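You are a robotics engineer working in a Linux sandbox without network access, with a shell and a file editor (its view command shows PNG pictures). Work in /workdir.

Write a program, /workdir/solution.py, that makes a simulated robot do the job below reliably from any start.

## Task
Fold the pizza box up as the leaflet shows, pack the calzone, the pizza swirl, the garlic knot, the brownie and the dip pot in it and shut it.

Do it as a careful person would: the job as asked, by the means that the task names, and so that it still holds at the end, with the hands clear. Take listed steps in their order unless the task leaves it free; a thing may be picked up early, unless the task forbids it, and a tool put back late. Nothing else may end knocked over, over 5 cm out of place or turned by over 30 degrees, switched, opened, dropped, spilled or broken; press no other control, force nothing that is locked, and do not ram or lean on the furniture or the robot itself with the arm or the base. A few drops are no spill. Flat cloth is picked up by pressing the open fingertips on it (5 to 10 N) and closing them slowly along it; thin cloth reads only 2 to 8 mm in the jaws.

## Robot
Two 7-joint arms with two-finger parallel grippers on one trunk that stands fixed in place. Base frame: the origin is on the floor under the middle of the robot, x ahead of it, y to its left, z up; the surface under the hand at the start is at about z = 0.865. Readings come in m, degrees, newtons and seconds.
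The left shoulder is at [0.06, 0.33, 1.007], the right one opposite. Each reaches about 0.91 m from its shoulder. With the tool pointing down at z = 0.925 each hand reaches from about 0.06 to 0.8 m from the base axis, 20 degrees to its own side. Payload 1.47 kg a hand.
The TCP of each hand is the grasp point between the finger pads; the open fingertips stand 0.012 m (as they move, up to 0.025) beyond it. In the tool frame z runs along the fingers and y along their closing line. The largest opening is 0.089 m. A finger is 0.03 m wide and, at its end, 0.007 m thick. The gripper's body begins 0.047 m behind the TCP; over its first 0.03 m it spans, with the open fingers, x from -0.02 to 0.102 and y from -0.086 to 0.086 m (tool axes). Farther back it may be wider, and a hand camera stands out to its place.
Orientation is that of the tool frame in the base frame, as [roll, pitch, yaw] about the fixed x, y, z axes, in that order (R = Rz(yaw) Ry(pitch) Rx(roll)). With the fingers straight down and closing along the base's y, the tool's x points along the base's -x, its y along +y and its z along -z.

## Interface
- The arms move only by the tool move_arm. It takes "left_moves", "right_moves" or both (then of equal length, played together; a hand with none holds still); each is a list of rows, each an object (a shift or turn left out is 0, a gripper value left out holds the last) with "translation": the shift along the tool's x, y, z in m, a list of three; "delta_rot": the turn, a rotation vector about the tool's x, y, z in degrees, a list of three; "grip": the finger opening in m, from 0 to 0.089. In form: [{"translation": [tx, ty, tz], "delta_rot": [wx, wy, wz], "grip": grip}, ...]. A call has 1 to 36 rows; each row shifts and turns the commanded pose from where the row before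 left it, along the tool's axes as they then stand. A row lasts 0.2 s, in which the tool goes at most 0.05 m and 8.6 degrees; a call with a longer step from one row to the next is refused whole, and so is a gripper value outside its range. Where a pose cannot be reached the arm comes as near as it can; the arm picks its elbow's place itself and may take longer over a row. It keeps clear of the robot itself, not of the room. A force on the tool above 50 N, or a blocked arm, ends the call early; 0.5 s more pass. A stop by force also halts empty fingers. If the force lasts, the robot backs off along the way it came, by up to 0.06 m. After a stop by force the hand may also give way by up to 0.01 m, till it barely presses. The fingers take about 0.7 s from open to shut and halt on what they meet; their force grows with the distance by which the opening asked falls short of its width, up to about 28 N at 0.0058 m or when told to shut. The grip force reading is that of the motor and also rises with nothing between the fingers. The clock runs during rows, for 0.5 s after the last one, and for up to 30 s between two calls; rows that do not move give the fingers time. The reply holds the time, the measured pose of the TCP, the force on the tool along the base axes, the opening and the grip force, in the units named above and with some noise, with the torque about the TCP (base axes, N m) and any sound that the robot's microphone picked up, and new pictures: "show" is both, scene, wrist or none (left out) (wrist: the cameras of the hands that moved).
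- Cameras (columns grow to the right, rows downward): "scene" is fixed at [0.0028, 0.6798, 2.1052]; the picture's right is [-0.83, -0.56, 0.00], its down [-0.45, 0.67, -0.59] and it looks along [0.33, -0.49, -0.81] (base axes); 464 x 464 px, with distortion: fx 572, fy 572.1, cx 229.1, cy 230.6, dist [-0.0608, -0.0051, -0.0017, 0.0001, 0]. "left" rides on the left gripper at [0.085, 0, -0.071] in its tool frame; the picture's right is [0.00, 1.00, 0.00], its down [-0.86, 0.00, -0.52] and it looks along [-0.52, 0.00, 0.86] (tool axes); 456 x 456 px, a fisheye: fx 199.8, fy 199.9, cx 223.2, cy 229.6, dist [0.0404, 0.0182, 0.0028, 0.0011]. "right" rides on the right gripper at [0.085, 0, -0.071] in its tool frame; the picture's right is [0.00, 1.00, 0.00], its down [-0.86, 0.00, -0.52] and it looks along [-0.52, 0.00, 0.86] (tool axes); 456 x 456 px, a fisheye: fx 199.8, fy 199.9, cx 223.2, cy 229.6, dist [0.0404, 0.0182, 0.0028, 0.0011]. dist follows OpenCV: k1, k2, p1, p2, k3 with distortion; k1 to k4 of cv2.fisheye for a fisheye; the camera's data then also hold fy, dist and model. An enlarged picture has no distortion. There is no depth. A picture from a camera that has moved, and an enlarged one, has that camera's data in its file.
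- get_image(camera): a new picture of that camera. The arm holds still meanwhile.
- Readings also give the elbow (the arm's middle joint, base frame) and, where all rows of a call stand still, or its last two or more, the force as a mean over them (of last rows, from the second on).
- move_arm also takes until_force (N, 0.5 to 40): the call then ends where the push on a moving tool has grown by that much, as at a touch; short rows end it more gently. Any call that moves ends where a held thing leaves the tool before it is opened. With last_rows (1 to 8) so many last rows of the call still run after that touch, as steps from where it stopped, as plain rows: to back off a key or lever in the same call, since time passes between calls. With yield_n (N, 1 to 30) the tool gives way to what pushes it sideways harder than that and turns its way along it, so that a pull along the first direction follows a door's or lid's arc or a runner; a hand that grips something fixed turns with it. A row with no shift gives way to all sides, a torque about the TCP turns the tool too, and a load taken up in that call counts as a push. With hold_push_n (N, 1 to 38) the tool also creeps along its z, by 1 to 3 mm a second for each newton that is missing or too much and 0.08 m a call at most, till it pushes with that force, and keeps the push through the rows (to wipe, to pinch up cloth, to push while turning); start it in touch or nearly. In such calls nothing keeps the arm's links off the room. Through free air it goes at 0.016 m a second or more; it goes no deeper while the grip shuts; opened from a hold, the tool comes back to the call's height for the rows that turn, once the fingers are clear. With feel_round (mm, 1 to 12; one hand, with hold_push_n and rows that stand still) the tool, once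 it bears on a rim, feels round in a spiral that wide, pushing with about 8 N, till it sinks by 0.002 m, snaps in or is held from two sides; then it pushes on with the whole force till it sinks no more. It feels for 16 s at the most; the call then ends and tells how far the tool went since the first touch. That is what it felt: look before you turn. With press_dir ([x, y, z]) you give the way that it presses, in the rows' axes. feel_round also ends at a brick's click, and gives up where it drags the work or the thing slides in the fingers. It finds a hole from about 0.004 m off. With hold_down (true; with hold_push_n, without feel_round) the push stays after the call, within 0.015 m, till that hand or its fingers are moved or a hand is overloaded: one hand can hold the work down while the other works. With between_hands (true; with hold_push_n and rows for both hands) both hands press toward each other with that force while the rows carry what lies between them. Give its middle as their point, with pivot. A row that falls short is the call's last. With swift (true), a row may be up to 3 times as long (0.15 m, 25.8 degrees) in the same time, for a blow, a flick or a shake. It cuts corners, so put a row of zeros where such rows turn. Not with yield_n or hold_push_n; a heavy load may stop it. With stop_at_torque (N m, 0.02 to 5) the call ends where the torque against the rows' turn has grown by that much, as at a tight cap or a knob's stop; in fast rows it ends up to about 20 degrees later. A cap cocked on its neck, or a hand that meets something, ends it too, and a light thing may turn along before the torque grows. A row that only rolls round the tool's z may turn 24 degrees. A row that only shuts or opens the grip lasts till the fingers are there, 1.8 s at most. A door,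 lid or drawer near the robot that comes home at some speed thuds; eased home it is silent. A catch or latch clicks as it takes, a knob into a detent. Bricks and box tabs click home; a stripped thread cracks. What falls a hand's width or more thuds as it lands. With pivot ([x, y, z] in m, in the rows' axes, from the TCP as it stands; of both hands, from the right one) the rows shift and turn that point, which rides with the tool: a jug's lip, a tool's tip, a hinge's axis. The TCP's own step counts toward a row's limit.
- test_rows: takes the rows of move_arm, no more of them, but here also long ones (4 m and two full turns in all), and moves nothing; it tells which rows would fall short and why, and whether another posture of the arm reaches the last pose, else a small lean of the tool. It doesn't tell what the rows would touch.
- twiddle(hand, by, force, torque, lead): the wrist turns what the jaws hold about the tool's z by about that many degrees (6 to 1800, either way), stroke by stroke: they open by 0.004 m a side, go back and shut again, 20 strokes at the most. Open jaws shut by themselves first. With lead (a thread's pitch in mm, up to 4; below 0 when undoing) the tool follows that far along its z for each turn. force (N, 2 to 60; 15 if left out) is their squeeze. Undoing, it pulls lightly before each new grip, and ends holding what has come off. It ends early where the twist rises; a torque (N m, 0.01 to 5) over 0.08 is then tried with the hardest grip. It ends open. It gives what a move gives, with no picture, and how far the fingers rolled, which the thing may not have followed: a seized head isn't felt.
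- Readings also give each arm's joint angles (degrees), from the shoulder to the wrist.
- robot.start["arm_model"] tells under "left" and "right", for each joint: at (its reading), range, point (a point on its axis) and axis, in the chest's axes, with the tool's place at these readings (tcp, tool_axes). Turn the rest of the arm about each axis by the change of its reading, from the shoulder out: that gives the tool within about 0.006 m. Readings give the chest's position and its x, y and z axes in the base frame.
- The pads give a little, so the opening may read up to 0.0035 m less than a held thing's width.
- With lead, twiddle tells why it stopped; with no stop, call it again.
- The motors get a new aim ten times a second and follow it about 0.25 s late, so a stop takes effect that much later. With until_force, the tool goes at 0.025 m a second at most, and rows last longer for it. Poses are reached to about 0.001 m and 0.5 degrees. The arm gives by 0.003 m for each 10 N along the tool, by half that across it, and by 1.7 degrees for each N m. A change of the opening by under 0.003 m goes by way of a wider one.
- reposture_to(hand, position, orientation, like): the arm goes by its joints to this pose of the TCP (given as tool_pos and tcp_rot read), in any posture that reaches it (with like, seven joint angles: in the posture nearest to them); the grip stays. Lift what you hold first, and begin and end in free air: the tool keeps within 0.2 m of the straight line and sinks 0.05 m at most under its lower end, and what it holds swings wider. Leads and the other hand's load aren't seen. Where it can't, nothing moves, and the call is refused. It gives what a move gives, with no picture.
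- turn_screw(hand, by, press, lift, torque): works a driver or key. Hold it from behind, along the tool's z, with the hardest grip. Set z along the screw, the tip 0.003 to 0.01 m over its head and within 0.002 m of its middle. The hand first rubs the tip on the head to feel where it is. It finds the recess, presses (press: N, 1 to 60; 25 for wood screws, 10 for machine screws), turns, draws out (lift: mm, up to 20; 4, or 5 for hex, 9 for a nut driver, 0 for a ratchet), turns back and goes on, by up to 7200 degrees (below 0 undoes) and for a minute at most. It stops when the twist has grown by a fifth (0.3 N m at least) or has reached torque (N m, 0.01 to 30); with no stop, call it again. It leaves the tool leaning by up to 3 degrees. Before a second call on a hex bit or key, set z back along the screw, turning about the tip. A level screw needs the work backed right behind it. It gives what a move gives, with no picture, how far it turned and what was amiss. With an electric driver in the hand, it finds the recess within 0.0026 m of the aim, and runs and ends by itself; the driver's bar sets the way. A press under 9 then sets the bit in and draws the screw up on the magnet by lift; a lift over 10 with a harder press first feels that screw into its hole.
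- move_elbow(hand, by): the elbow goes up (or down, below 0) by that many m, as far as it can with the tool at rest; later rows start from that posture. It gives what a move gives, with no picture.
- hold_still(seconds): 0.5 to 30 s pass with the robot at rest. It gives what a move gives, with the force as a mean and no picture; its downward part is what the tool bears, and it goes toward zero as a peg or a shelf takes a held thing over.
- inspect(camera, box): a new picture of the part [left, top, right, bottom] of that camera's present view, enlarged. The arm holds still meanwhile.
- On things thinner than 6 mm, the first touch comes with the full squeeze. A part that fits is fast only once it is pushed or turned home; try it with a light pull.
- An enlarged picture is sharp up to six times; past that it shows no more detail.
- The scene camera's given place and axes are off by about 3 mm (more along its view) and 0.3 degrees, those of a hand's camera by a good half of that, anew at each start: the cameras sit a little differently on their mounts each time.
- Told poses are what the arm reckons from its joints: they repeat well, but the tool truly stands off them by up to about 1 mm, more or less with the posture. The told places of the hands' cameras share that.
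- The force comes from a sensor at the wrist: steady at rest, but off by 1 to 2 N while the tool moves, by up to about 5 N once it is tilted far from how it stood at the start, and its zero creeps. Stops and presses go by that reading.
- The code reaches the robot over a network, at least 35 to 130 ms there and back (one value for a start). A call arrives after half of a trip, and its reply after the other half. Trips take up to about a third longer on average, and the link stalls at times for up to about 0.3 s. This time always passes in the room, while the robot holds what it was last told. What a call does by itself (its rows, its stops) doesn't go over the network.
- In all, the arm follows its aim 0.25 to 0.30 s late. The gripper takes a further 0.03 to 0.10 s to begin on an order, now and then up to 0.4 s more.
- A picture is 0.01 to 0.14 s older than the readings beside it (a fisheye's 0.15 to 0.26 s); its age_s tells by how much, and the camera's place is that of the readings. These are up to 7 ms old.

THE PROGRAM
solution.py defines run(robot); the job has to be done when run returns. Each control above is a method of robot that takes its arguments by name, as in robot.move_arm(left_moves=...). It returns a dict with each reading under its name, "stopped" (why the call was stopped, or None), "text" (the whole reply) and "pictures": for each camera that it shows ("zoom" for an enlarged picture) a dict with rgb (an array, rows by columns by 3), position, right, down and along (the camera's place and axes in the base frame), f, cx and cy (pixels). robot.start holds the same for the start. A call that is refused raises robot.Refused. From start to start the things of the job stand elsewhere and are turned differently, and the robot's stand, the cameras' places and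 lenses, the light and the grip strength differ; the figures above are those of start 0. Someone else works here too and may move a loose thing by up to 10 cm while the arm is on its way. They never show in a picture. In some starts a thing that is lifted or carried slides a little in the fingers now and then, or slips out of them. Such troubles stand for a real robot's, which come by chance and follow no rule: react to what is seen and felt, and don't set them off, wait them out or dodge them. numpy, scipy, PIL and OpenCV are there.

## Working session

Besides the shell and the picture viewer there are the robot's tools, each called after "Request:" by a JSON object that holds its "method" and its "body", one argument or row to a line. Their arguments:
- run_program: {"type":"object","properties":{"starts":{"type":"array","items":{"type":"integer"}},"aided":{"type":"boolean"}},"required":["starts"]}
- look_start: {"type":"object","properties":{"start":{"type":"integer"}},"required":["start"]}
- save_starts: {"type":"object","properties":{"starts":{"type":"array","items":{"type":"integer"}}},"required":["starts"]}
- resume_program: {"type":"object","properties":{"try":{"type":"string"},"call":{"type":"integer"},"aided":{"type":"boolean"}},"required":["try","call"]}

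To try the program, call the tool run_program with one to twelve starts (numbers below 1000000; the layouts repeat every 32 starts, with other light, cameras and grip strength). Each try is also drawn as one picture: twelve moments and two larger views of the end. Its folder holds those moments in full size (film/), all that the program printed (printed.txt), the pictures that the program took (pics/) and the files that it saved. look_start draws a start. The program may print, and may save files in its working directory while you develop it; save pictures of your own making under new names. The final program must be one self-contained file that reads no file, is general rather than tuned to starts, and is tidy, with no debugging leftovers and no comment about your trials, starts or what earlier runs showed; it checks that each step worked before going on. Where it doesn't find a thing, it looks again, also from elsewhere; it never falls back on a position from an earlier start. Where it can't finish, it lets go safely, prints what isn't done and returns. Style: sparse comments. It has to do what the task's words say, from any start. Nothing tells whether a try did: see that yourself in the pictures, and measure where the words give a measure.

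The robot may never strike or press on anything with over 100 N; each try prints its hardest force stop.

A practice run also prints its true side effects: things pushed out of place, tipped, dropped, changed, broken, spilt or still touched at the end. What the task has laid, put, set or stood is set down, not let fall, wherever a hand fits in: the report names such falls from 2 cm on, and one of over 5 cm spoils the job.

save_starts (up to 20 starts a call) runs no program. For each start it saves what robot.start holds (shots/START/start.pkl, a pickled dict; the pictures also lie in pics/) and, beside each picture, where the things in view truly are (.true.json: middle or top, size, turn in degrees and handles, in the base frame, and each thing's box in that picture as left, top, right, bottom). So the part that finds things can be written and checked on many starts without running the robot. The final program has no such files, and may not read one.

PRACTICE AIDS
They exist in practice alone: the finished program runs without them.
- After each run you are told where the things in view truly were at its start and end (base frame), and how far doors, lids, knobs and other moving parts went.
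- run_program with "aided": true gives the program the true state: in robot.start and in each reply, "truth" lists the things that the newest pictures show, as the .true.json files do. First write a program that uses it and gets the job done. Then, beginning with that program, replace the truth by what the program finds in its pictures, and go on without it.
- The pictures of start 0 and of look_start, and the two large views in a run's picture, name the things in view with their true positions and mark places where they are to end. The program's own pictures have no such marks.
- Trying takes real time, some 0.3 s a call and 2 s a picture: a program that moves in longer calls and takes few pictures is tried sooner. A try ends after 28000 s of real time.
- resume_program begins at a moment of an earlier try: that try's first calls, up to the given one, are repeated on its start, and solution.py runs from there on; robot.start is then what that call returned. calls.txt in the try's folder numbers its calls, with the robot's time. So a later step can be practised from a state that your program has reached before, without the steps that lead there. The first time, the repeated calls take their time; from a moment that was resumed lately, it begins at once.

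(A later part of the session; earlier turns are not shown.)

```bash
cd /workdir && head -c 29000 src/e_job.py
```

```text
# ---------------------------------------------------------------- the job

BOARD, GRIP_HEIGHT = 12, 3
SLOTS = {'calzone': (4, 0), 'pizza swirl': (55, -36), 'garlic knot': (-45, -36), 'brownie': (-45, 36), 'dip pot': (55, 36)}


def sided(hand, lean_x=0, lean_out=0):
    """Jaws closing along X, the camera on the hand's own side."""
    return 270 * hand, lean_x, lean_out * hand


def lid_point(angle, along, above, y):
    """A point of the lid while it stands in line with the back wall."""
    return 91.6 + along * cos(angle) - above * sin(angle), y, 1.5 + along * sin(angle) + above * cos(angle)


class Job:
    def __init__(self, robot):
        self.robot, self.arms = robot, Arms(robot)
        self.angles, self.views, self.food, self.white = {}, [], {}, {}
        self.mounts = {hand: np.zeros(6) for hand in ARM}

    @contextmanager
    def guarded(self):
        """Where a move is stopped or refused, let go and carry on with what follows."""
        try:
            yield
        except (Failed, self.robot.Refused) as trouble:
            print(trouble)
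            self.let_go()

    def let_go(self):
        """Open whatever is pinched, take both hands up and away from the lid, and turn a flipped wrist back."""
        arms = self.arms
        for hand in ARM:
            arms.settle(hand)
            flipped = arms.read(hand, 'joint angles')[5] < 0
            with suppress(Failed, self.robot.Refused):
                if arms.gap(hand) > 1.2 and self.holds(hand):
                    arms.insist(hand, [arms.aims[hand]._replace(gap=arms.gap(hand) + 16, rows=4)])
                arms.insist(hand, [arms.rise(hand, 260 if flipped else 150)])
                (x, y, _), aim = arms.tip(hand), arms.aims[hand]
                if x > 40 and abs(y) < 150:
                    arms.insist(hand, [aim._replace(tcp=aim.tcp + rot(Z, arms.frame[2]) @ Y * (170 * hand - y))])
            if flipped:
                arms.unwind(hand, 0)

    # Looking

    def view(self, hand):
        arms, picture = self.arms, self.robot.get_image(camera=ARM[hand])['pictures'][ARM[hand]]
        view = View(picture, [(*arms.tool(h), arms.gap(h)) for h in ARM], self.white[hand])
        view.mount(self.mounts[hand], arms.tool(hand)[1])
        return view

    def stand_back(self, x=20, height=165):
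        arms = self.arms
        arms.move({hand: arms.over(hand, At((x, 115 * hand, height), sided(hand, 0, 4)), height) for hand in ARM})
        for hand in ARM:
            arms.unwind(hand)

    def look(self, *hinges, options=({},), x=20, height=165):
        """Find the box anew with both hand cameras.

        It measures the hinges (name, least, most), and takes the likeliest of the sets of angles in options.
        """
        known = set(PANELS).difference(*[(name, *CARRIES.get(name, ())) for name, _, _ in hinges])

        def fit(option, span):
            angles = {**self.angles, **option}
            pose = fit_pose(self.views, angles, self.arms.frame, span, span / 4, known)[0]
            for name, low, high in hinges:
                angles[name] = fit_hinge(self.views, angles, pose, name, low, high)
            return (*fit_pose(self.views, angles, pose, 3, 1), angles)

        for more, span in ((0, 14), (0, 130), (60, 200)):
            if span != 130:
                self.stand_back(x, height + more)
                self.views = [self.view(hand) for hand in ARM]
            pose, match, angles = max((fit(option, span) for option in options), key=lambda found: found[1])
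            if match > .42:
                self.arms.frame, self.angles = pose, angles
                return match
        raise Failed('the box is not to be seen')

    def survey(self):
        """Find the flat box, the table's edges and what else is on it, and calibrate the hand cameras on the box."""
        arms = self.arms

        def fitted():
            return [(hand, view, arms.tool(hand)[1], fit_pose([view], {}, arms.frame)[0]) for hand, view in zip(ARM, self.views)]

        for hand in ARM:
            self.white[hand] = View(self.robot.start['pictures'][ARM[hand]]).white
            if arms.read(hand, 'joint angles')[6] > 0:
                arms.unwind(hand)
        self.views = [self.view(hand) for hand in ARM]
        arms.frame = fit_pose(self.views[1:], {}, vec(480, -180, 0), 200, 45)[0]
        for _ in range(4):
            before, shots = arms.frame, fitted()
            self.look()
            shots += fitted()
            if np.abs(arms.frame - before).max() < 9:
                break
            arms.move({hand: [At((0, 125 * hand, 180), (180 * hand, 0, 4 * hand))] for hand in ARM})
            self.views = [self.view(hand) for hand in ARM]
        arms.frame, self.mounts = calibrate(shots)
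        lane = find_lane([view for _, view, _, _ in shots], arms.frame)
        if lane is None:
            raise Failed("the table's edge is not to be seen")
        self.front_edge, self.right_edge, self.things = lane
        arms.elbow_room = max(115, -185 - self.right_edge)
        return True

    # Folding

    def hold_and_reach(self, worker, start, hold_x, force, bias=0):
        """The other hand pins the card down at hold_x while the worker goes to its start."""
        arms, holder = self.arms, -worker
        pin = [At((hold_x, 36 * holder, z), sided(holder, 0, 22), floor=6, rows=rows) for z, rows in ((24, 1), (0, 3))]
        arms.move({holder: arms.over(holder, pin[0], 100) + pin[1:], worker: arms.over(worker, start, 100)})
        arms.press(holder, force, (0, bias * worker))

    def crease(self, hand, name, x, push, top, dip, hold_x):
        """Catch a flat panel by its edge, turn it over past upright, and let it spring back."""
        arms, (hinge, edge) = self.arms, np.percentile(np.abs(PANELS[name][3])[:, 1], (0, 100))
        width, standing = edge - hinge, self.angles.get(name, 0)
        far = np.linalg.norm((to_world(arms.frame, (x, hand * edge, 0)) - shoulder(hand))[:2])

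        def at(out, z, rows=1):
            return At((x, hand * (hinge + out), z), sided(hand, np.interp(far, (690, 780), (-6, -28))), 0, NARROW_SIDE, rows)

        def face(angle):
            r = width - 7
            return r * cos(angle) + 1.5 * sin(angle), 1.5 + r * sin(angle) - 1.5 * cos(angle)

        def catch(r):
            arms.go(hand, at(width + 7, 6, 3))
            idle = arms.read(hand, 'force')
            for _ in range(3):
                arms.go(hand, at(width + 7, -4), until_force=3, step=2)
                z = arms.tip(hand, NARROW_SIDE)[2]
                if z < 3:
                    break
            else:
                if hand == LEFT:
                    arms.go(hand, at(width + 7, 80))
                    self.slide(arms.frame - (0, 20, 0))
                raise Failed('something lies under the finger')
            arms.go(hand, at(r, z, 8), *[at(r * cos(a), z + r * sin(a), 2) for a in range(6, 61, 6)])
            if standing > 20 or np.linalg.norm(arms.read(hand, 'force') - idle) > 5:
                return True
            arms.go(hand, at(width + 7, 50, 2))
            return False

        self.hold_and_reach(hand, at(width + 7, 20), hold_x, 28, .15)
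        if standing > 50:
            z = .55 * width
        elif any(catch(width - push - more) for more in (0, 3, 5)):
            z = arms.tip(hand, NARROW_SIDE)[2] - 2.5
        else:
            return
        out, down = face(top)
        arms.go(hand, at(15, z, 3), at(6, z + 1, 2), *[at(*face(a), 2) for a in [*range(100, top, 10), top]],
                at(out + .2 * dip, down - dip, 4))
        arms.wait(8)
        arms.go(hand, *[at(*face(a), 2) for a in range(top, 60, -10)], at(24, 70))

    def raise_side(self, hand):
        name, ears = f'{ARM[hand]} side', [f'{ARM[hand]} {end} ear' for end in ('front', 'back')]
        with self.guarded():
            self.crease(hand, name, -10, 10, 150, 17, -10)
        self.angles.update({name: 92, **{ear: -37 for ear in ears}})
        self.look((name, 0, 120), *[(ear, -60, 20) for ear in ears])
        return self.angles[name] > 80

    def slide(self, target):
        """Carry the box over the table by its right side wall."""
        arms, start = self.arms, self.arms.frame.copy()
        lean = np.interp(max(start[0], target[0]), (440, 560), (8, -8))

        def there():
            return (np.abs(target - arms.frame - (0, 5, 0)) < (14, 10, 3)).all()

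        def at(z, gap, rows=3):
            return At((0, -86.5, z), (-180, lean, 0), gap, rows=rows, rigid=True)

        if there():
            return True
        arms.move({RIGHT: arms.over(RIGHT, at(70, 36), 120), LEFT: [At((-30, 230, 200), sided(LEFT, 0, 10))]})
        arms.go(RIGHT, at(26, 36), at(26, 0, 4))
        if arms.gap(RIGHT) > 1.2:
            way = []
            for share in np.linspace(0, 1, 13):
                arms.frame = start + (target - start) * (share ** 1.5, share ** .7, share ** .7)
                way.append(at(27, 0, 2).resolve(RIGHT, arms.frame))
            arms.go(RIGHT, *way, at(26, 0, 2))
        arms.go(RIGHT, at(26, 36, 4), at(80, 36))
        self.look()
        return there()

    def fold_ear(self, hand, end, hold):
        arms = self.arms

        def at(out, inward, lean=20, z=15, rows=2):
            return At((end * (88.2 + out), hand * (86.5 - inward), z), sided(hand, -6 * end, lean), rows=rows, floor=6)

        if hold:
            self.hold_and_reach(hand, at(48, -64), 0, 15)
        else:
            arms.go(hand, *arms.over(hand, at(48, -64), 70))
        arms.go(hand, at(48, -40), at(51, -20), at(51, 0), at(45, 16), at(34, 27), at(18, 35), at(0, 42, 5),
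                at(-18, 44, 5, 11), at(-27, 31, 5, 11, 3))
        arms.wait(4 if end > 0 else 1.5)
        arms.go(hand, at(-20, 45, 5), at(25, 45, 5, rows=3), at(25, 45, 5, 70))

    def fold_ears(self, hand):
        ears = {f'{ARM[hand]} back ear': 1, f'{ARM[hand]} front ear': -1}
        with self.guarded():
            for turn, end in enumerate(end for ear, end in ears.items() if self.angles[ear] <= 70):
                self.fold_ear(hand, end, turn == 0)
        self.angles.update(dict.fromkeys(ears, 88))
        self.look((f'{ARM[hand]} side', 70, 110), *[(ear, -50, 130) for ear in ears])
        return all(self.angles[ear] > 70 for ear in ears)

    def square_sides(self):
        arms = self.arms

        def at(hand, y, z, rows=1):
            return At((-40, hand * y, z), sided(hand, -6), 0, NARROW_SIDE, rows)

        arms.move({hand: arms.over(hand, at(hand, 108, 36), 80) for hand in ARM})
        arms.move({hand: [at(hand, 86.5, 36, 8), at(hand, 86.5, 36), at(hand, 104, 36, 6), at(hand, 104, 80)] for hand in ARM})
        sides = [f'{side} side' for side in ARM.values()]
        self.look(*[(side, 70, 110) for side in sides], *[(f'{side} front ear', 60, 120) for side in ARM.values()])
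        return all(self.angles[side] > 86 for side in sides)

    def roll_front(self):
        arms, hand, y = self.arms, LEFT, 18

        def back(x, z, rows):
            return At((x, y, z), sided(hand, -10, 16), 0, (0, 13.3 * hand, -20), rows)

        def tip(x, z, rows=2):
            return At((x, y, z), sided(hand, 0, 12), 0, (0, 6.5 * hand, 0), rows)

        def jaw(x, z, gap, lean=0, finger=1):
            return At((x, y, z), sided(hand, lean, 10), gap, (0, finger * hand * gap / 2, 0), 3)

        def over_wall(x, z, gap=0, rows=3):
            return At((x, y, z), sided(hand, 0, 8), gap, rows=rows)

        standing = self.angles.get('front', 0)
        if standing < 25:
            self.hold_and_reach(hand, back(-208, 30, 1), 60, 22)
            arms.go(hand, back(-202, 1.5, 3), back(-187, 1.5, 6),
                    *[back(-91.6 - 95.5 * cos(a), 1.5 + 95.5 * sin(a), 2) for a in (4, 8, 12, 16, 22, 28, 34, 40, 46, 54, 62, 70)])
            arms.go(hand, tip(-110, 80), tip(-94, 84, 3),
                    *[tip(-88 + 37 * sin(a) - 3 * cos(a), 51 + 36 * cos(a)) for a in range(15, 91, 15)])
            arms.insist(hand, [jaw(-52, 51, gap, 8) for gap in (0, 25, 52)] + [jaw(-52, 50, 52, -22), jaw(-52, 42, 50, -22)])
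        elif standing < 80:
            self.hold_and_reach(hand, jaw(-145, 70, 85, -30, -1), 60, 22)
            arms.insist(hand, [jaw(*pose, -1) for pose in (
                (-140, 30, 85, -30), (-112, 38, 85, -30), (-92, 42, 85, -30), (-92, 42, 50, -28), (-92, 32, 45, -22), (-93, 22, 45, -22))])
        else:
            self.hold_and_reach(hand, over_wall(-86, 70, 36), 60, 22)
            arms.insist(hand, [over_wall(-86, 13, 36, 6)])
        if standing < 80:
            arms.insist(hand, [jaw(*pose) for pose in (
                (-53, 32, 48, -22), (-57, 23, 42, -16), (-63, 16, 33, -7),
                (-66, 12, 29), (-70, 12, 24), (-74, 13, 20), (-79, 14, 15), (-84, 15, 10), (-88, 15, 0))])
        if arms.gap(hand) > 10.5 or standing > 80:
            arms.insist(hand, [over_wall(-87, 13, max(22, arms.gap(hand)), 4), over_wall(-88, 15, 0, 5)])
        jammed, wide = arms.gap(hand) > 18, arms.gap(hand) + 21
        arms.insist(hand, [over_wall(-88, 15, wide, 6), over_wall(-88, 70, wide)])
        if not jammed:
            arms.insist(hand, [over_wall(-86, 70, 0, 4), over_wall(-86, 60)])
            arms.go(hand, over_wall(-86, 40, rows=1), until_force=15)

    def fold_front(self):
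        clicks = self.arms.clicks
        with self.guarded():
            self.roll_front()
        stages = (89, 84, 95), (53, 42, 70), (53, 53, 35), (42, 30, 66), (32, 42, 28), (20, 20, 20), (10, 10, 10), (0, 0, 0)
        self.look(options=[dict(zip(('front', 'rim', 'inner'), stage)) for stage in stages])
        return self.angles['front'] == 89 and self.arms.clicks > clicks

    def fold_wing(self, hand):
        name = f'{ARM[hand]} wing'
        with self.guarded():
            self.crease(hand, name, 202, 13, 166, 0, 195)
        self.angles[name] = 94
        self.look((name, 0, 120), x=110)
        return self.angles[name] > 89

    def crease_lid(self):
        """The right hand lifts the lid by its wing; the left one then turns the flap in."""
        arms, rest, bent = self.arms, self.angles.get('back', 0), self.angles.get('flap', 0)
        lean, slant = np.interp(arms.frame[0], (435, 540), (14, -4)), self.angles['right wing'] - 90

        def wing(angle, gap=0, above=22, rows=2):
            att = attitude_of(rot(Y, -angle) @ attitude(-180, lean, slant), RIGHT)
            return At(lid_point(angle, 115, above, above * sin(slant) - 82.2), att, gap, rows=rows, rigid=True)

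        def flap(angle, y=52, gap=0, rows=2):
            point = lid_point(88, 220.4, 0, y) + 30 * vec(cos(88 + angle), 0, sin(88 + angle))
            return At(point, (272 - angle, 0, 85), gap, rows=rows, rigid=True)

        self.hold_and_reach(RIGHT, wing(rest, 30, 60), 10, 20)
        # With the elbow off to the inside, the lift would lead the wrist through its straight pose.
        arms.unwind(RIGHT, 5)
        arms.go(RIGHT, wing(rest, 30, 60), wing(rest, 30, rows=3), wing(rest, rows=4))
        arms.go(RIGHT, *[wing(a) for a in (5, *range(10, 81, 10), 88) if a > rest])
        arms.go(LEFT, *arms.over(LEFT, flap(bent, 130, 50), 200))
        arms.go(LEFT, flap(bent, 52, 50, 4), flap(bent, rows=5))
        arms.go(LEFT, *[flap(max(a, bent)) for a in (*range(10, 71, 10), 76, 82, 88)])
        arms.wait(6)
        arms.go(LEFT, *[flap(a) for a in (80, 70, 60, 52)], flap(52, 52, 30, 3), flap(52, 130, 30, 3))
        arms.go(RIGHT, *[wing(a) for a in (80, 70, 60, 50, 42)], wing(42, 30, rows=4), wing(42, 30, 70, 3))

    def raise_lid(self):
        with self.guarded():
            self.crease_lid()
        self.angles.update(back=30, lid=0, flap=50)
        self.look(('back', 0, 70), ('lid', -20, 30), ('flap', 0, 100), height=200)
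        return self.angles['flap'] > 35

    def place(self, x, inside, *needs):
        """A pose square to the table near x, at least so far inside its front edge.

        For each need (from X, to X, Y) nothing else stands nearer than Y on the box's left.
        """
        x = np.clip(x, self.front_edge + inside, self.front_edge + 225)
        ahead, aside = (self.things - (x, 0)).T
        free = [aside[(ahead > first) & (ahead < last)].min(initial=np.inf) - room for first, last, room in needs]
        return vec(x, min(max(-175, self.right_edge + 200), *free), 0)

    # Packing

    def spy(self, hand, middle, support=BOARD, span=150):
        """Note the food that a hand's camera shows round a point of the base frame."""
        view = self.view(hand)
        window = (max(middle[0] - span, self.front_edge - 10), min(middle[0] + span, self.front_edge + 330),
                  middle[1] - span, middle[1] + span)
        found = find_food(view, window, support, self.food)
        self.food.update(found)
        return view, found

    def search(self, name):
        arms = self.arms
        self.park(RIGHT)
        lane_end = self.things[:, 1].min(initial=arms.frame[1] + 400)
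        for y in (lane_end + 170, arms.frame[1] + 30, lane_end + 340, lane_end + 40):
            spot = vec(self.front_edge + 50, y, TABLE + 185)
            arms.go(LEFT, arms.rise(LEFT, 150), At(to_local(arms.frame, spot), (180, 0, 0), 80))
            if name in self.spy(LEFT, spot + 100 * X, span=260)[1]:
                return
        raise Failed(f'the {name} is not to be seen')

    def park(self, hand, beyond=0):
        spot = (-10, -235, 200) if hand == RIGHT else (-60, max(beyond, 0) + 310, 220)
        if np.linalg.norm(self.arms.tip(hand) - spot) > 60:
            self.arms.go(hand, self.arms.rise(hand, 150), At(spot, (180 * hand, 0, 0), 60))

    def grasp(self, hand, name, off_board=False):
        """The attitude, its yaw near 180, at which the fingers have the most room beside a food."""
        frame, food = self.arms.frame, FOODS[name]
        board = to_local(frame, np.pad(self.things, ((0, 0), (0, 1))))[:, :2] if off_board else []
        middle = to_local(frame, self.food[name].point)
        outside = np.sign(np.abs(middle[:2]).max() - 87)
        others = [to_local(frame, seen.point) for other, seen in self.food.items() if other != name]
        period = 180 if food.length > food.width else 90 if food.shape > 2 else 15
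        first = (self.food[name].yaw - frame[2]) % period if period > 15 else 0

        def merit(yaw):
            pads = [middle + rot(Z, yaw) @ vec(x, y * (food.width / 2 + 14), 0) for x in (-12, 12) for y in (-1, 1)]
            gaps = [np.linalg.norm((pad - other)[:2]) - 30 for pad in pads for other in others]
            gaps += [outside * (np.abs(pad[:2]).max() - 87) - 9 for pad in pads]
            gaps += [np.linalg.norm(board - pad[:2], axis=1).min() - 7 for pad in pads if len(board)]
            return min(*gaps, 5) - abs(yaw - 180) / 30

        return max(90 + (np.arange(first, 180, period) - 90) % 180, key=merit) - 360 * (hand == RIGHT), 0, 0

    def aim_at(self, hand, name):
        """Look from straight above and from over the jaws. Gives the food's foot and the hand's attitude."""
        arms, food = self.arms, FOODS[name]
        for _ in range(4):
            rough = to_local(arms.frame, self.food[name].point)
            arms.go(hand, arms.rise(hand, 90), At((*rough[:2], 105), self.grasp(hand, name), food.width + 30, (85, 0, 0)))
            above, first = self.spy(hand, self.food[name].point)
            if name not in first:
                break
            rough = to_local(arms.frame, first[name].point)
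            arms.go(hand, At((*rough[:2], 72), self.grasp(hand, name), food.width + 30))
            aslant, second = self.spy(hand, first[name].point, span=90)
            if name in second:
                point, miss = crossing(above.eye, first[name].point, aslant.eye, second[name].point)
                foot = to_local(arms.frame, point) - food.height * Z
                turned = (first[name].yaw - second[name].yaw + 45) % 90 - 45 if food.shape > 2 else 0
                if miss < 5 and -8 < foot[2] < 30 and abs(turned) < 15:
                    self.food.update(first)
                    return np.r_[foot[:2], max(foot[2], 0)], self.grasp(hand, name, foot[2] < BOARD / 2)
        self.food.pop(name)
        return None

    def holds(self, hand):
        """Whether the fingers squeeze something; a weak reading is taken again."""
        forces = [self.arms.read(hand, 'finger_force')]
        while len(forces) < 3 and np.mean(forces) < .8:
            self.arms.wait(.5)
            forces.append(self.arms.read(hand, 'finger_force'))
        return np.mean(forces) > .35

    def pick(self, hand, name, foot, att):
        """Close on a food no harder than it takes to lift it. Gives its foot as felt, and the fingers' gap."""
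        arms, food = self.arms, FOODS[name]
        wide = food.width + 13

        def at(z, gap, rows=2):
            return At(foot + z * Z, att, gap, rows=rows)

        arms.go(hand, at(72 - foot[2], wide, 1), at(30, wide))
        if arms.go(hand, at(1.5, wide), until_force=3, step=4):
            higher = arms.tip(hand)[2] - foot[2]
            if higher > 9:
                arms.go(hand, at(65, wide))
                return None
            foot = foot + higher * Z
        for gap in food.width - food.squeeze - vec(0, 2):
            arms.close(hand, at(GRIP_HEIGHT, gap, 1))
            if self.holds(hand):
                return foot, gap
            arms.insist(hand, [at(GRIP_HEIGHT + 1, wide)])
        arms.go(hand, at(65, wide))
        return None

    def pack(self, name):
        arms, food = self.arms, FOODS[name]
        if name not in self.food:
            self.search(name)
        slot, start = vec(*SLOTS[name], 3), to_local(arms.frame, self.food[name].point)
        hand = min(ARM, key=lambda h: max(650, *[np.linalg.norm((to_world(arms.frame, p) - shoulder(h))[:2]) - 15 * h
                                                 for p in (start, slot)]) - h)
        self.park(-hand, start[1])
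        arms.go(hand, arms.rise(hand, 125))
        arms.unwind(hand)
        aimed = self.aim_at(hand, name)
        held = aimed and self.pick(hand, name, *aimed)
        if not held:
            return False
        att, (foot, gap) = aimed[1], held
        turned = sided(hand) if food.length > food.width else (180 * hand, 0, 0)

        def at(point, z, att=turned, rows=1):
            aim = At((*point[:2], z + GRIP_HEIGHT), att, gap, rows=rows).resolve(hand, arms.frame, arms.elbow_room)
            return aim._replace(gap=None)

        def carry(*way, **options):
            arms.go(hand, *way, **options)
            return self.holds(hand)

        gate = slot + (foot - slot) * min(1, (135 - slot[1]) / max(foot[1] - slot[1], 1e-6))
        try:
            kept = carry(at(foot, foot[2] + 10, att, rows=3)) and carry(at(foot, 41, att), at(gate, 41), step=28)
            if kept and np.abs(foot[:2]).max() > 100:
                self.glance(hand)
                arms.insist(hand, [at(gate, 55, rows=2), at(slot, 55)], step=25)
            kept = kept and carry(at(slot, 30, rows=2))
        finally:
            self.set_down(hand, GRIP_HEIGHT + 2.5, food.width + 7)
        self.food.pop(name)
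        return name in self.packed(hand) and kept

    def set_down(self, hand, lowest, gap):
        """Lower the fingertips till something bears them or they are that low, open, and rise."""
        arms = self.arms

        def at(z, gap=None, rows=1):
            aim = arms.aims[hand]
            return Aim(aim.tcp + (z - arms.tip(hand)[2]) * Z, aim.att, gap, rows)

        arms.go(hand, at(lowest), until_force=3, step=4)
        z = arms.tip(hand)[2]
        arms.insist(hand, [at(z + 1, gap, 4), at(max(z + 30, 75), gap, 4)])

    def glance(self, hand):
        """Check with one camera, from where it is, that the box has not been moved."""
        views = [self.view(hand)]
        pose, near = pose, match = fit_pose(views, self.angles, self.arms.frame, 6, 2)
        if match < .4:
            pose, match = fit_pose(views, self.angles, self.arms.frame, 130, 32)
        if match < .4 and near < .3:
            raise Failed('the box is not where it was')
        if match >= .4 and np.abs(pose - self.arms.frame).max() > 5:
            self.arms.frame = pose

    def packed(self, hand):
        """The foods that lie in the box, where neither the flap nor the wings will meet them."""
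        arms, names = self.arms, []
        arms.go(hand, arms.rise(hand, 110), At((-70, 0, 125), (180 * hand, 0, 0), 80))
        self.glance(hand)
        for name, seen in self.spy(hand, arms.frame, 3)[1].items():
            food, (x, y, _) = FOODS[name], to_local(arms.frame, seen.point)
            half = np.abs(rot(Z, seen.yaw - arms.frame[2])[:2, :2]) @ (food.length - food.width, 0) / 2 + food.width / 2
            if x - half[0] > -74 and x + half[0] < 96 and abs(y) + half[1] < 77:
                names.append(name)
        return names

    def check_food(self):
        hand = min(ARM, key=lambda h: np.linalg.norm(self.arms.tip(h)))
        self.park(-hand)
        self.food.clear()
        packed = self.packed(hand)
        return all([self.pack(name) for name in FOODS if name not in packed])

    # Shutting

    def shut_lid(self):
        """The right hand draws the lid over; the left one holds the box and then tucks the flap in."""
        arms, y = self.arms, -30

        def wall(z, gap, rows=3):
            return At((-88.2, 25 + .47 * z, z), (90, 0, 25), gap, rows=rows, rigid=True)

        def hook(angle, out=0):
            point = vec(*lid_point(angle, 220.4, -1.5, y)) + out * X
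            return At(point, (-180, -8 * (90 - angle) / 60, -10), 0, (-15.2, 0, -18), 2)

        def top(angle, along, rows=2):
            point = 91.6 - along * cos(angle) + 1.5 * sin(angle), y, 50.2 + along * sin(angle) + 1.5 * cos(angle)
            return At(point, (-180, 0, -12), 0, NARROW_SIDE, rows)

        def stop(x, z):
            return At((x, 0, z), (0, -25, 0), 70, NARROW_SIDE, 3)

        def tuck(x, z):
            return At((x, 20, z), (0, -10, 20), 0, NARROW_SIDE, 3)

        rest, ready = int(self.angles['back']), At((-150, 40, 80), (0, -15, 15), 70)
        if rest + self.angles['lid'] < 125:
            behind = [At((x, -170, 200), (-180, 0, -10)) for x in (20, 290)] if rest > 35 else [hook(75, 60)]
            rest = min(rest, 35)
            arms.move({LEFT: arms.over(LEFT, wall(80, 22), 130), RIGHT: [arms.rise(RIGHT, 200), *behind]})
            arms.go(LEFT, wall(32, 22), wall(32, 0))
            arms.go(RIGHT, *arms.over(RIGHT, hook(rest, 25), 200), *[hook(a) for a in np.linspace(rest, 86, 8)], top(88, 140))
            arms.wait(3)
            arms.go(RIGHT, *[top(t, 140, 1) for t in (98, 108, 118)])
            arms.insist(LEFT, [wall(32, 22), wall(75, 22), ready])
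        else:
            arms.move({LEFT: arms.over(LEFT, ready, 200), RIGHT: arms.over(RIGHT, top(118, 140), 200)})
        arms.go(LEFT, stop(-110, 35), stop(-93.5, 35))
        arms.go(RIGHT, *[top(t, 140, 1) for t in (108, 98)], top(85, 110), top(70, 105), top(60, 100))
        if arms.go(RIGHT, top(50, 95), top(42, 90), top(36, 85), top(30, 80), until_force=12):
            raise Failed('the lid catches on something')
        arms.go(RIGHT, top(25, 65, 3), top(20, 50, 3))
        arms.go(LEFT, stop(-122, 40), tuck(-125, 80), *[tuck(*p) for p in ((-108, 80), (-104, 78), (-97, 71), (-88, 63), (-76, 57))])
        arms.go(RIGHT, top(24, 70, 3), *[top(t, 80, 3) for t in (18, 12, 6)], top(2, 80))
        arms.go(LEFT, tuck(-110, 62), tuck(-130, 120))
        arms.go(RIGHT, top(-1.5, 80, 3))
        arms.wait(6)
        arms.go(RIGHT, top(10, 80, 6), top(40, 95, 3))

    def close_box(self):
        with self.guarded():
            self.shut_lid()
        with suppress(Failed):
            if self.look(options=[dict(back=88, lid=92, flap=flap) for flap in (86, 60)], height=200) > .6:
                return self.angles['flap'] == 86
        self.look(('lid', -10, 100), options=[dict(back=back, flap=50) for back in range(30, 91, 10)], height=200)
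        return False

    # The whole job

    def attempt(self, step, tries=3):
        upset = False
        for _ in range(tries):
            with self.guarded():
                if upset:
                    self.look(height=200)
                upset = True
                if step():
                    return True
                upset = False
        return False

    def steps(self):
        return [
            ('raise the right side', lambda: self.raise_side(RIGHT)),
            ('make room on the left', lambda: self.slide(self.place(485, 40, (-170, 170, 180), (170, 360, 135)))),
            ('raise the left side', lambda: self.raise_side(LEFT)),
            ('turn the left ears in', lambda: self.fold_ears(LEFT)),
            ('turn the right ears in', lambda: self.fold_ears(RIGHT)),
            ("bring the front wall to the table's edge", lambda: self.slide(self.place(min(435, self.front_edge +
```

```bash
cd /workdir && tail -c +29001 src/e_job.py; cat src/z_run.py; cat dev/hook.py
```

```text
 160), 40, (-200, 360, 120), (175, 225, 170)))),
            ('square the sides', self.square_sides),
            ('roll the front wall over', self.fold_front),
            ('crease the right wing', lambda: self.fold_wing(RIGHT)),
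            ('crease the left wing', lambda: self.fold_wing(LEFT)),
            ('slide the box onto the table', lambda: self.slide(self.place(480 if self.arms.elbow_room < 140 else 435, 108, (-110, 360, 115)))),
            ('raise the lid and turn its flap in', self.raise_lid),
            *[(f'pack the {name}', lambda name=name: self.pack(name)) for name in FOODS],
            ('see that all the food is in', self.check_food),
            ('shut the lid', self.close_box),
        ]



def run(robot):
    job = Job(robot)
    left = [('find the box', job.survey), *job.steps()]
    while left and job.attempt(left[0][1]):
        del left[0]
    job.let_go()
    print('Not done: ' + ', '.join(name for name, _ in left) if left else 'The box is folded, packed and shut.')

# ---- dev only
import pickle,builtins
def print(*a): builtins.print(*a,file=open('log.txt','a'))
np.set_printoptions(precision=1, suppress=True, linewidth=200)
SHORT={'left side':'Ls','right side':'Rs','left front ear':'LF','right front ear':'RF','left back ear':'LB','right back ear':'RB','front':'fw','rim':'wt','inner':'iw','back':'bw','lid':'lid','left wing':'Lw','right wing':'Rw','flap':'fl'}
LONG={'front':'front wall','rim':'wall top','inner':'inner wall','back':'back wall','left wing':'left lid wing','right wing':'right lid wing','flap':'lid flap'}
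MODEL={'left': {'at': [64.8, -42.75, -35.4, 123.09, -23.25, 93.62, -144.33], 'point': [[0.06, 0.33, 0.0], [0.06, 0.33, 0.0], [-0.0247, 0.51, 0.2152], [0.0162, 0.4945, 0.2442], [0.308, 0.3224, 0.3368], [0.308, 0.3224, 0.3368], [0.3697, 0.2781, 0.2397]], 'axis': [[0.0, 0.0, -1.0], [0.9048, 0.4258, 0.0], [0.289, -0.6142, -0.7343], [0.5564, 0.732, -0.3932], [-0.8105, 0.5824, -0.0627], [0.5835, 0.8121, 0.0008], [-0.0001, -0.0009, 1.0]], 'tcp': [0.3697, 0.2783, 0.0899]}, 'right': {'at': [36.71, -7.2, 3.68, 98.06, 0.45, 89.27, -139.69], 'point': [[0.06, -0.33, 0.0], [0.06, -0.33, 0.0], [0.0306, -0.352, 0.2907], [0.0702, -0.3182, 0.2973], [0.3317, -0.0952, 0.3695], [0.3317, -0.0952, 0.3695], [0.3894, -0.0461, 0.2723]], 'axis': [[0.0, 0.0, 1.0], [-0.5978, 0.8016, 0.0], [-0.1005, -0.0749, 0.9921], [-0.6476, 0.7619, -0.008], [0.762, 0.6474, -0.0152], [-0.6475, 0.762, -0.0002], [-0.0017, -0.0018, -1.0]], 'tcp': [0.3892, -0.0464, 0.1225]}}
def I(v): return '('+','.join(str(int(round(x))) for x in v)+')'
def links(r,h):
    m=MODEL[h]; R,t=np.eye(3),np.zeros(3); P=[];ax=[]
    for at,q,p,a in zip(m['at'],r[h+'_joint angles'],m['point'],m['axis']):
        p=np.array(p); P.append(R@p+t); ax.append(R@a); Q=rot(a,q-at); t=R@(p-Q@p)+t; R=R@Q
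    tcp=R@np.array(m['tcp'])+t
    pts=np.array([P[1],P[2],P[3],P[4]+ax[4]*.30,P[4],P[6]+ax[6]*.097,tcp+ax[6]*.07])*1000+vec(0,0,1007)
    return np.concatenate([np.linspace(a,b,12) for a,b in zip(pts,pts[1:])])
def extra(r):
    return ' | '.join(l for l in r['text'].split('\n') if l and not l.startswith(('left_','right_','chest','time_s','left joints allow','right joints allow','hardest press','stops so far')))
class Spy:
    "wraps the robot: logs each call with the truth"
    def __init__(s,robot):
        s.r=robot; s.start=robot.start; s.Refused=robot.Refused; s.T={}; s.fresh=set(); s.n=0; s.job=None; s.note(robot.start); s.dump=[]
    def note(s,r):
        if r.get('truth'): s.T.update({t['name']:t for t in r['truth']}); s.fresh={t['name'] for t in r['truth']}
    def angles(s,fresh=False):
        k={n:'pizza box '+LONG.get(n,n) for n in SHORT}
        return {n:s.T[v].get('now',0) for n,v in k.items() if v in (s.fresh if fresh else s.T)}
    def pose(s):
        if 'pizza box' not in s.T: return None
        t=s.T['pizza box']; return vec(t['centre'][0]*1000,t['centre'][1]*1000,(t['yaw']+180)%180-90)
    def state(s):
        o=[f'{SHORT[n]}{a:.0f}' for n,a in s.angles(True).items() if abs(a)>.9]
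        if 'pizza box' in s.fresh:
            t=s.T['pizza box']; o.append('box'+I(s.pose()-s.job.arms.frame)+(f"t{t['tilt']}" if t['tilt'] else ''))
        if getattr(s,'item',None) in s.fresh:
            t=s.T[s.item]; o.append(s.item[:3]+I(to_local(s.job.arms.frame,vec(*t['centre'])*1000))+(f"t{t['tilt']}" if t['tilt'] else ''))
        o=[x for x in o if not re.fullmatch(r'(Ls|Rs|LF|RF|LB|RB|fw|wt|iw|Lw|Rw)(8[5-9]|9[0-7])',x)]
        return ' '.join(o if not getattr(s,'item',None) else o[-2:])
    def __getattr__(s,name):
        def call(**kw):
            r=getattr(s.r,name)(**kw); s.n+=1; s.note(r)
            if name in('move_arm','move_elbow','reposture_to','hold_still'):
                a=s.job.arms; a.now=r; o=''; s.dump.append({k:v for k,v in r.items() if k.startswith(('left_','right_','time'))}); pickle.dump(s.dump,open('joints.pkl','wb'))
                for h in ARM:
                    if ARM[h]+'_moves' in kw or name!='move_arm':
                        F=a.read(h,'force')@rot(Z,a.frame[2]); at=attitude_of(a.tool(h)[1],h)
                        o+=f" {ARM[h][0].upper()}{I(a.tip(h))}a{I(at)}F{I(F)}g{a.gap(h):.0f}"+(f"f{a.read(h,'finger_force'):.1f}" if getattr(s,"item",None) else "")
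                A,B=links(r,'left'),links(r,'right'); d=np.linalg.norm(A[:,None]-B,axis=2); i,j=np.unravel_index(d.argmin(),d.shape)
                w=B[:,1].min()-getattr(s.job,'right_edge',-999)+170
                odd=extra(r).replace('; the commanded pose is now the measured one','')
                if 'as much as was asked' in odd: odd='touch '+odd.split('stopped in')[0]
                print(f"#{s.n} t{r['time_s']:.0f}{o} {s.state()}"+(f' d{d.min():.0f}({i//12}{j//12})' if d.min()<150 else '')+(f' wall{w:.0f}' if w<110 else '')+(' !! '+odd[:250] if odd else '')+(' REPOSTURE '+I(kw['like'])+I(r[kw['hand']+'_joint angles']) if name=='reposture_to' else ''))
            return r
        return call
_look=Job.look
def look(self,*a,**k):
    spy=self.robot; before=(self.arms.frame.copy(),dict(self.angles))
    try: m=_look(self,*a,**k)
    finally:
        pickle.dump(dict(pics=[v.cam for v in self.views],hands=[v.hands for v in self.views],white=self.white,mounts=self.mounts,before=before,hinges=a,frame=self.arms.frame,angles=self.angles,tpose=spy.pose(),tangles=spy.angles(),T=spy.T),open(f'look{spy.n:03d}.pkl','wb'))
    T=spy.angles(); tp=spy.pose()
    print(f'LOOK {spy.n} {self.arms.frame} m{m:.2f} err',None if tp is None else self.arms.frame-tp,' '.join(f"{SHORT[n]}{self.angles[n]:.0f}/{T.get(n,np.nan):.0f}" for n,*_ in a))
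    return m
Job.look=look
_spy=Job.spy
def spy_(self,hand,*a,**k):
    v,F=_spy(self,hand,*a,**k); T=self.robot.T
    pickle.dump(dict(pic=v.cam,hands=v.hands,white=v.white,mount=self.mounts[hand],hand=hand,T=T,a=a,k=k,frame=self.arms.frame,angles=self.angles),open(f'spy{self.robot.n:03d}.pkl','wb'))
    print('SPY',self.robot.n,*[f"{n[:3]}{f.match:.2f}"+(I(f.point[:2]-vec(*T[n]['centre'][:2])*1000) if n in T else '') for n,f in F.items()])
    return v,F
Job.spy=spy_
_aim=Job.aim_at
def aim_(self,hand,name):
    r=_aim(self,hand,name); print('AIM',r); return r
Job.aim_at=aim_
_fp=fit_pose
def fit_pose(views,angles,pose,span=12,turn=4,names=None):
    r=_fp(views,angles,pose,span,turn,names)
    if len(views)==1 and angles: print('GLANCE',span,r[0]-pose,f'{r[1]:.2f}')
    return r
def save(job): print('STATE',job.robot.n,repr({k:(v.round(2).tolist() if isinstance(v,np.ndarray) else {a:np.round(b,3).tolist() for a,b in v.items()} if isinstance(v,dict) else float(v)) for k,v in dict(frame=job.arms.frame,angles=job.angles,white=job.white,mounts=job.mounts,front_edge=job.front_edge,right_edge=job.right_edge,things=np.array([[x,job.things[np.abs(job.things[:,0]-x)<=5,1].min()] for x in np.arange(200,1000,10) if (np.abs(job.things[:,0]-x)<=5).any()])).items()}))
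def devrun(*a,**k):
    try: return devrun0(*a,**k)
    except Exception as e:
        import traceback; print('EXC',traceback.format_exc()[-900:])
def devrun0(robot,first=0,last=99,state=None,tries=3):
    spy=Spy(robot); job=spy.job=Job(spy)
    if state:
        job.arms.frame=vec(*state.pop('frame')); job.angles=state.pop('angles')
        if 'lane_end' in state: l=state.pop('lane_end'); state['things']=[[x,l] for x in range(200,1000,10)]
        for k,v in state.items(): setattr(job,k,{a:np.array(b) for a,b in v.items()} if isinstance(v,dict) else np.array(v) if isinstance(v,list) else v)
        job.arms.elbow_room=max(115,-185-job.right_edge); job.things=np.concatenate([job.things+(dx,dy) for dx in (0,5) for dy in range(0,100,4)])
    else:
        job.survey(); print('survey',job.arms.frame,spy.pose(),{k:v.round(2).tolist() for k,v in job.mounts.items()},job.front_edge,job.right_edge,job.things[:,1].min())
    for i,(name,step) in enumerate(job.steps()):
        if not first<=i<=last: continue
        save(job)
        spy.item=name[9:] if name.startswith('pack') else None
        def logged():
            print('==',i,name); ok=step()
            if not ok: print('   CHECK FAILED')
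            return ok
        if not job.attempt(logged,tries) and not spy.item: return job
    save(job); print('END',{n:(I(to_local(spy.pose(),vec(*spy.T[n]['centre'])*1000)),spy.T[n]['tilt']) for n in FOODS if n in spy.T},{SHORT[k]:round(v) for k,v in spy.angles().items()})
    return job
```

```bash
cd /workdir; ls view | head -80; awk 'length>130{print FILENAME": "FNR": "length}' src/*.py
```

```text
a.png
b.png
blank.png
j.png
lane.png
lk.png
m.png
t.png
src/e_job.py: 258: 131
src/e_job.py: 265: 139
src/e_job.py: 557: 133
src/e_job.py: 594: 161
src/e_job.py: 599: 144
```

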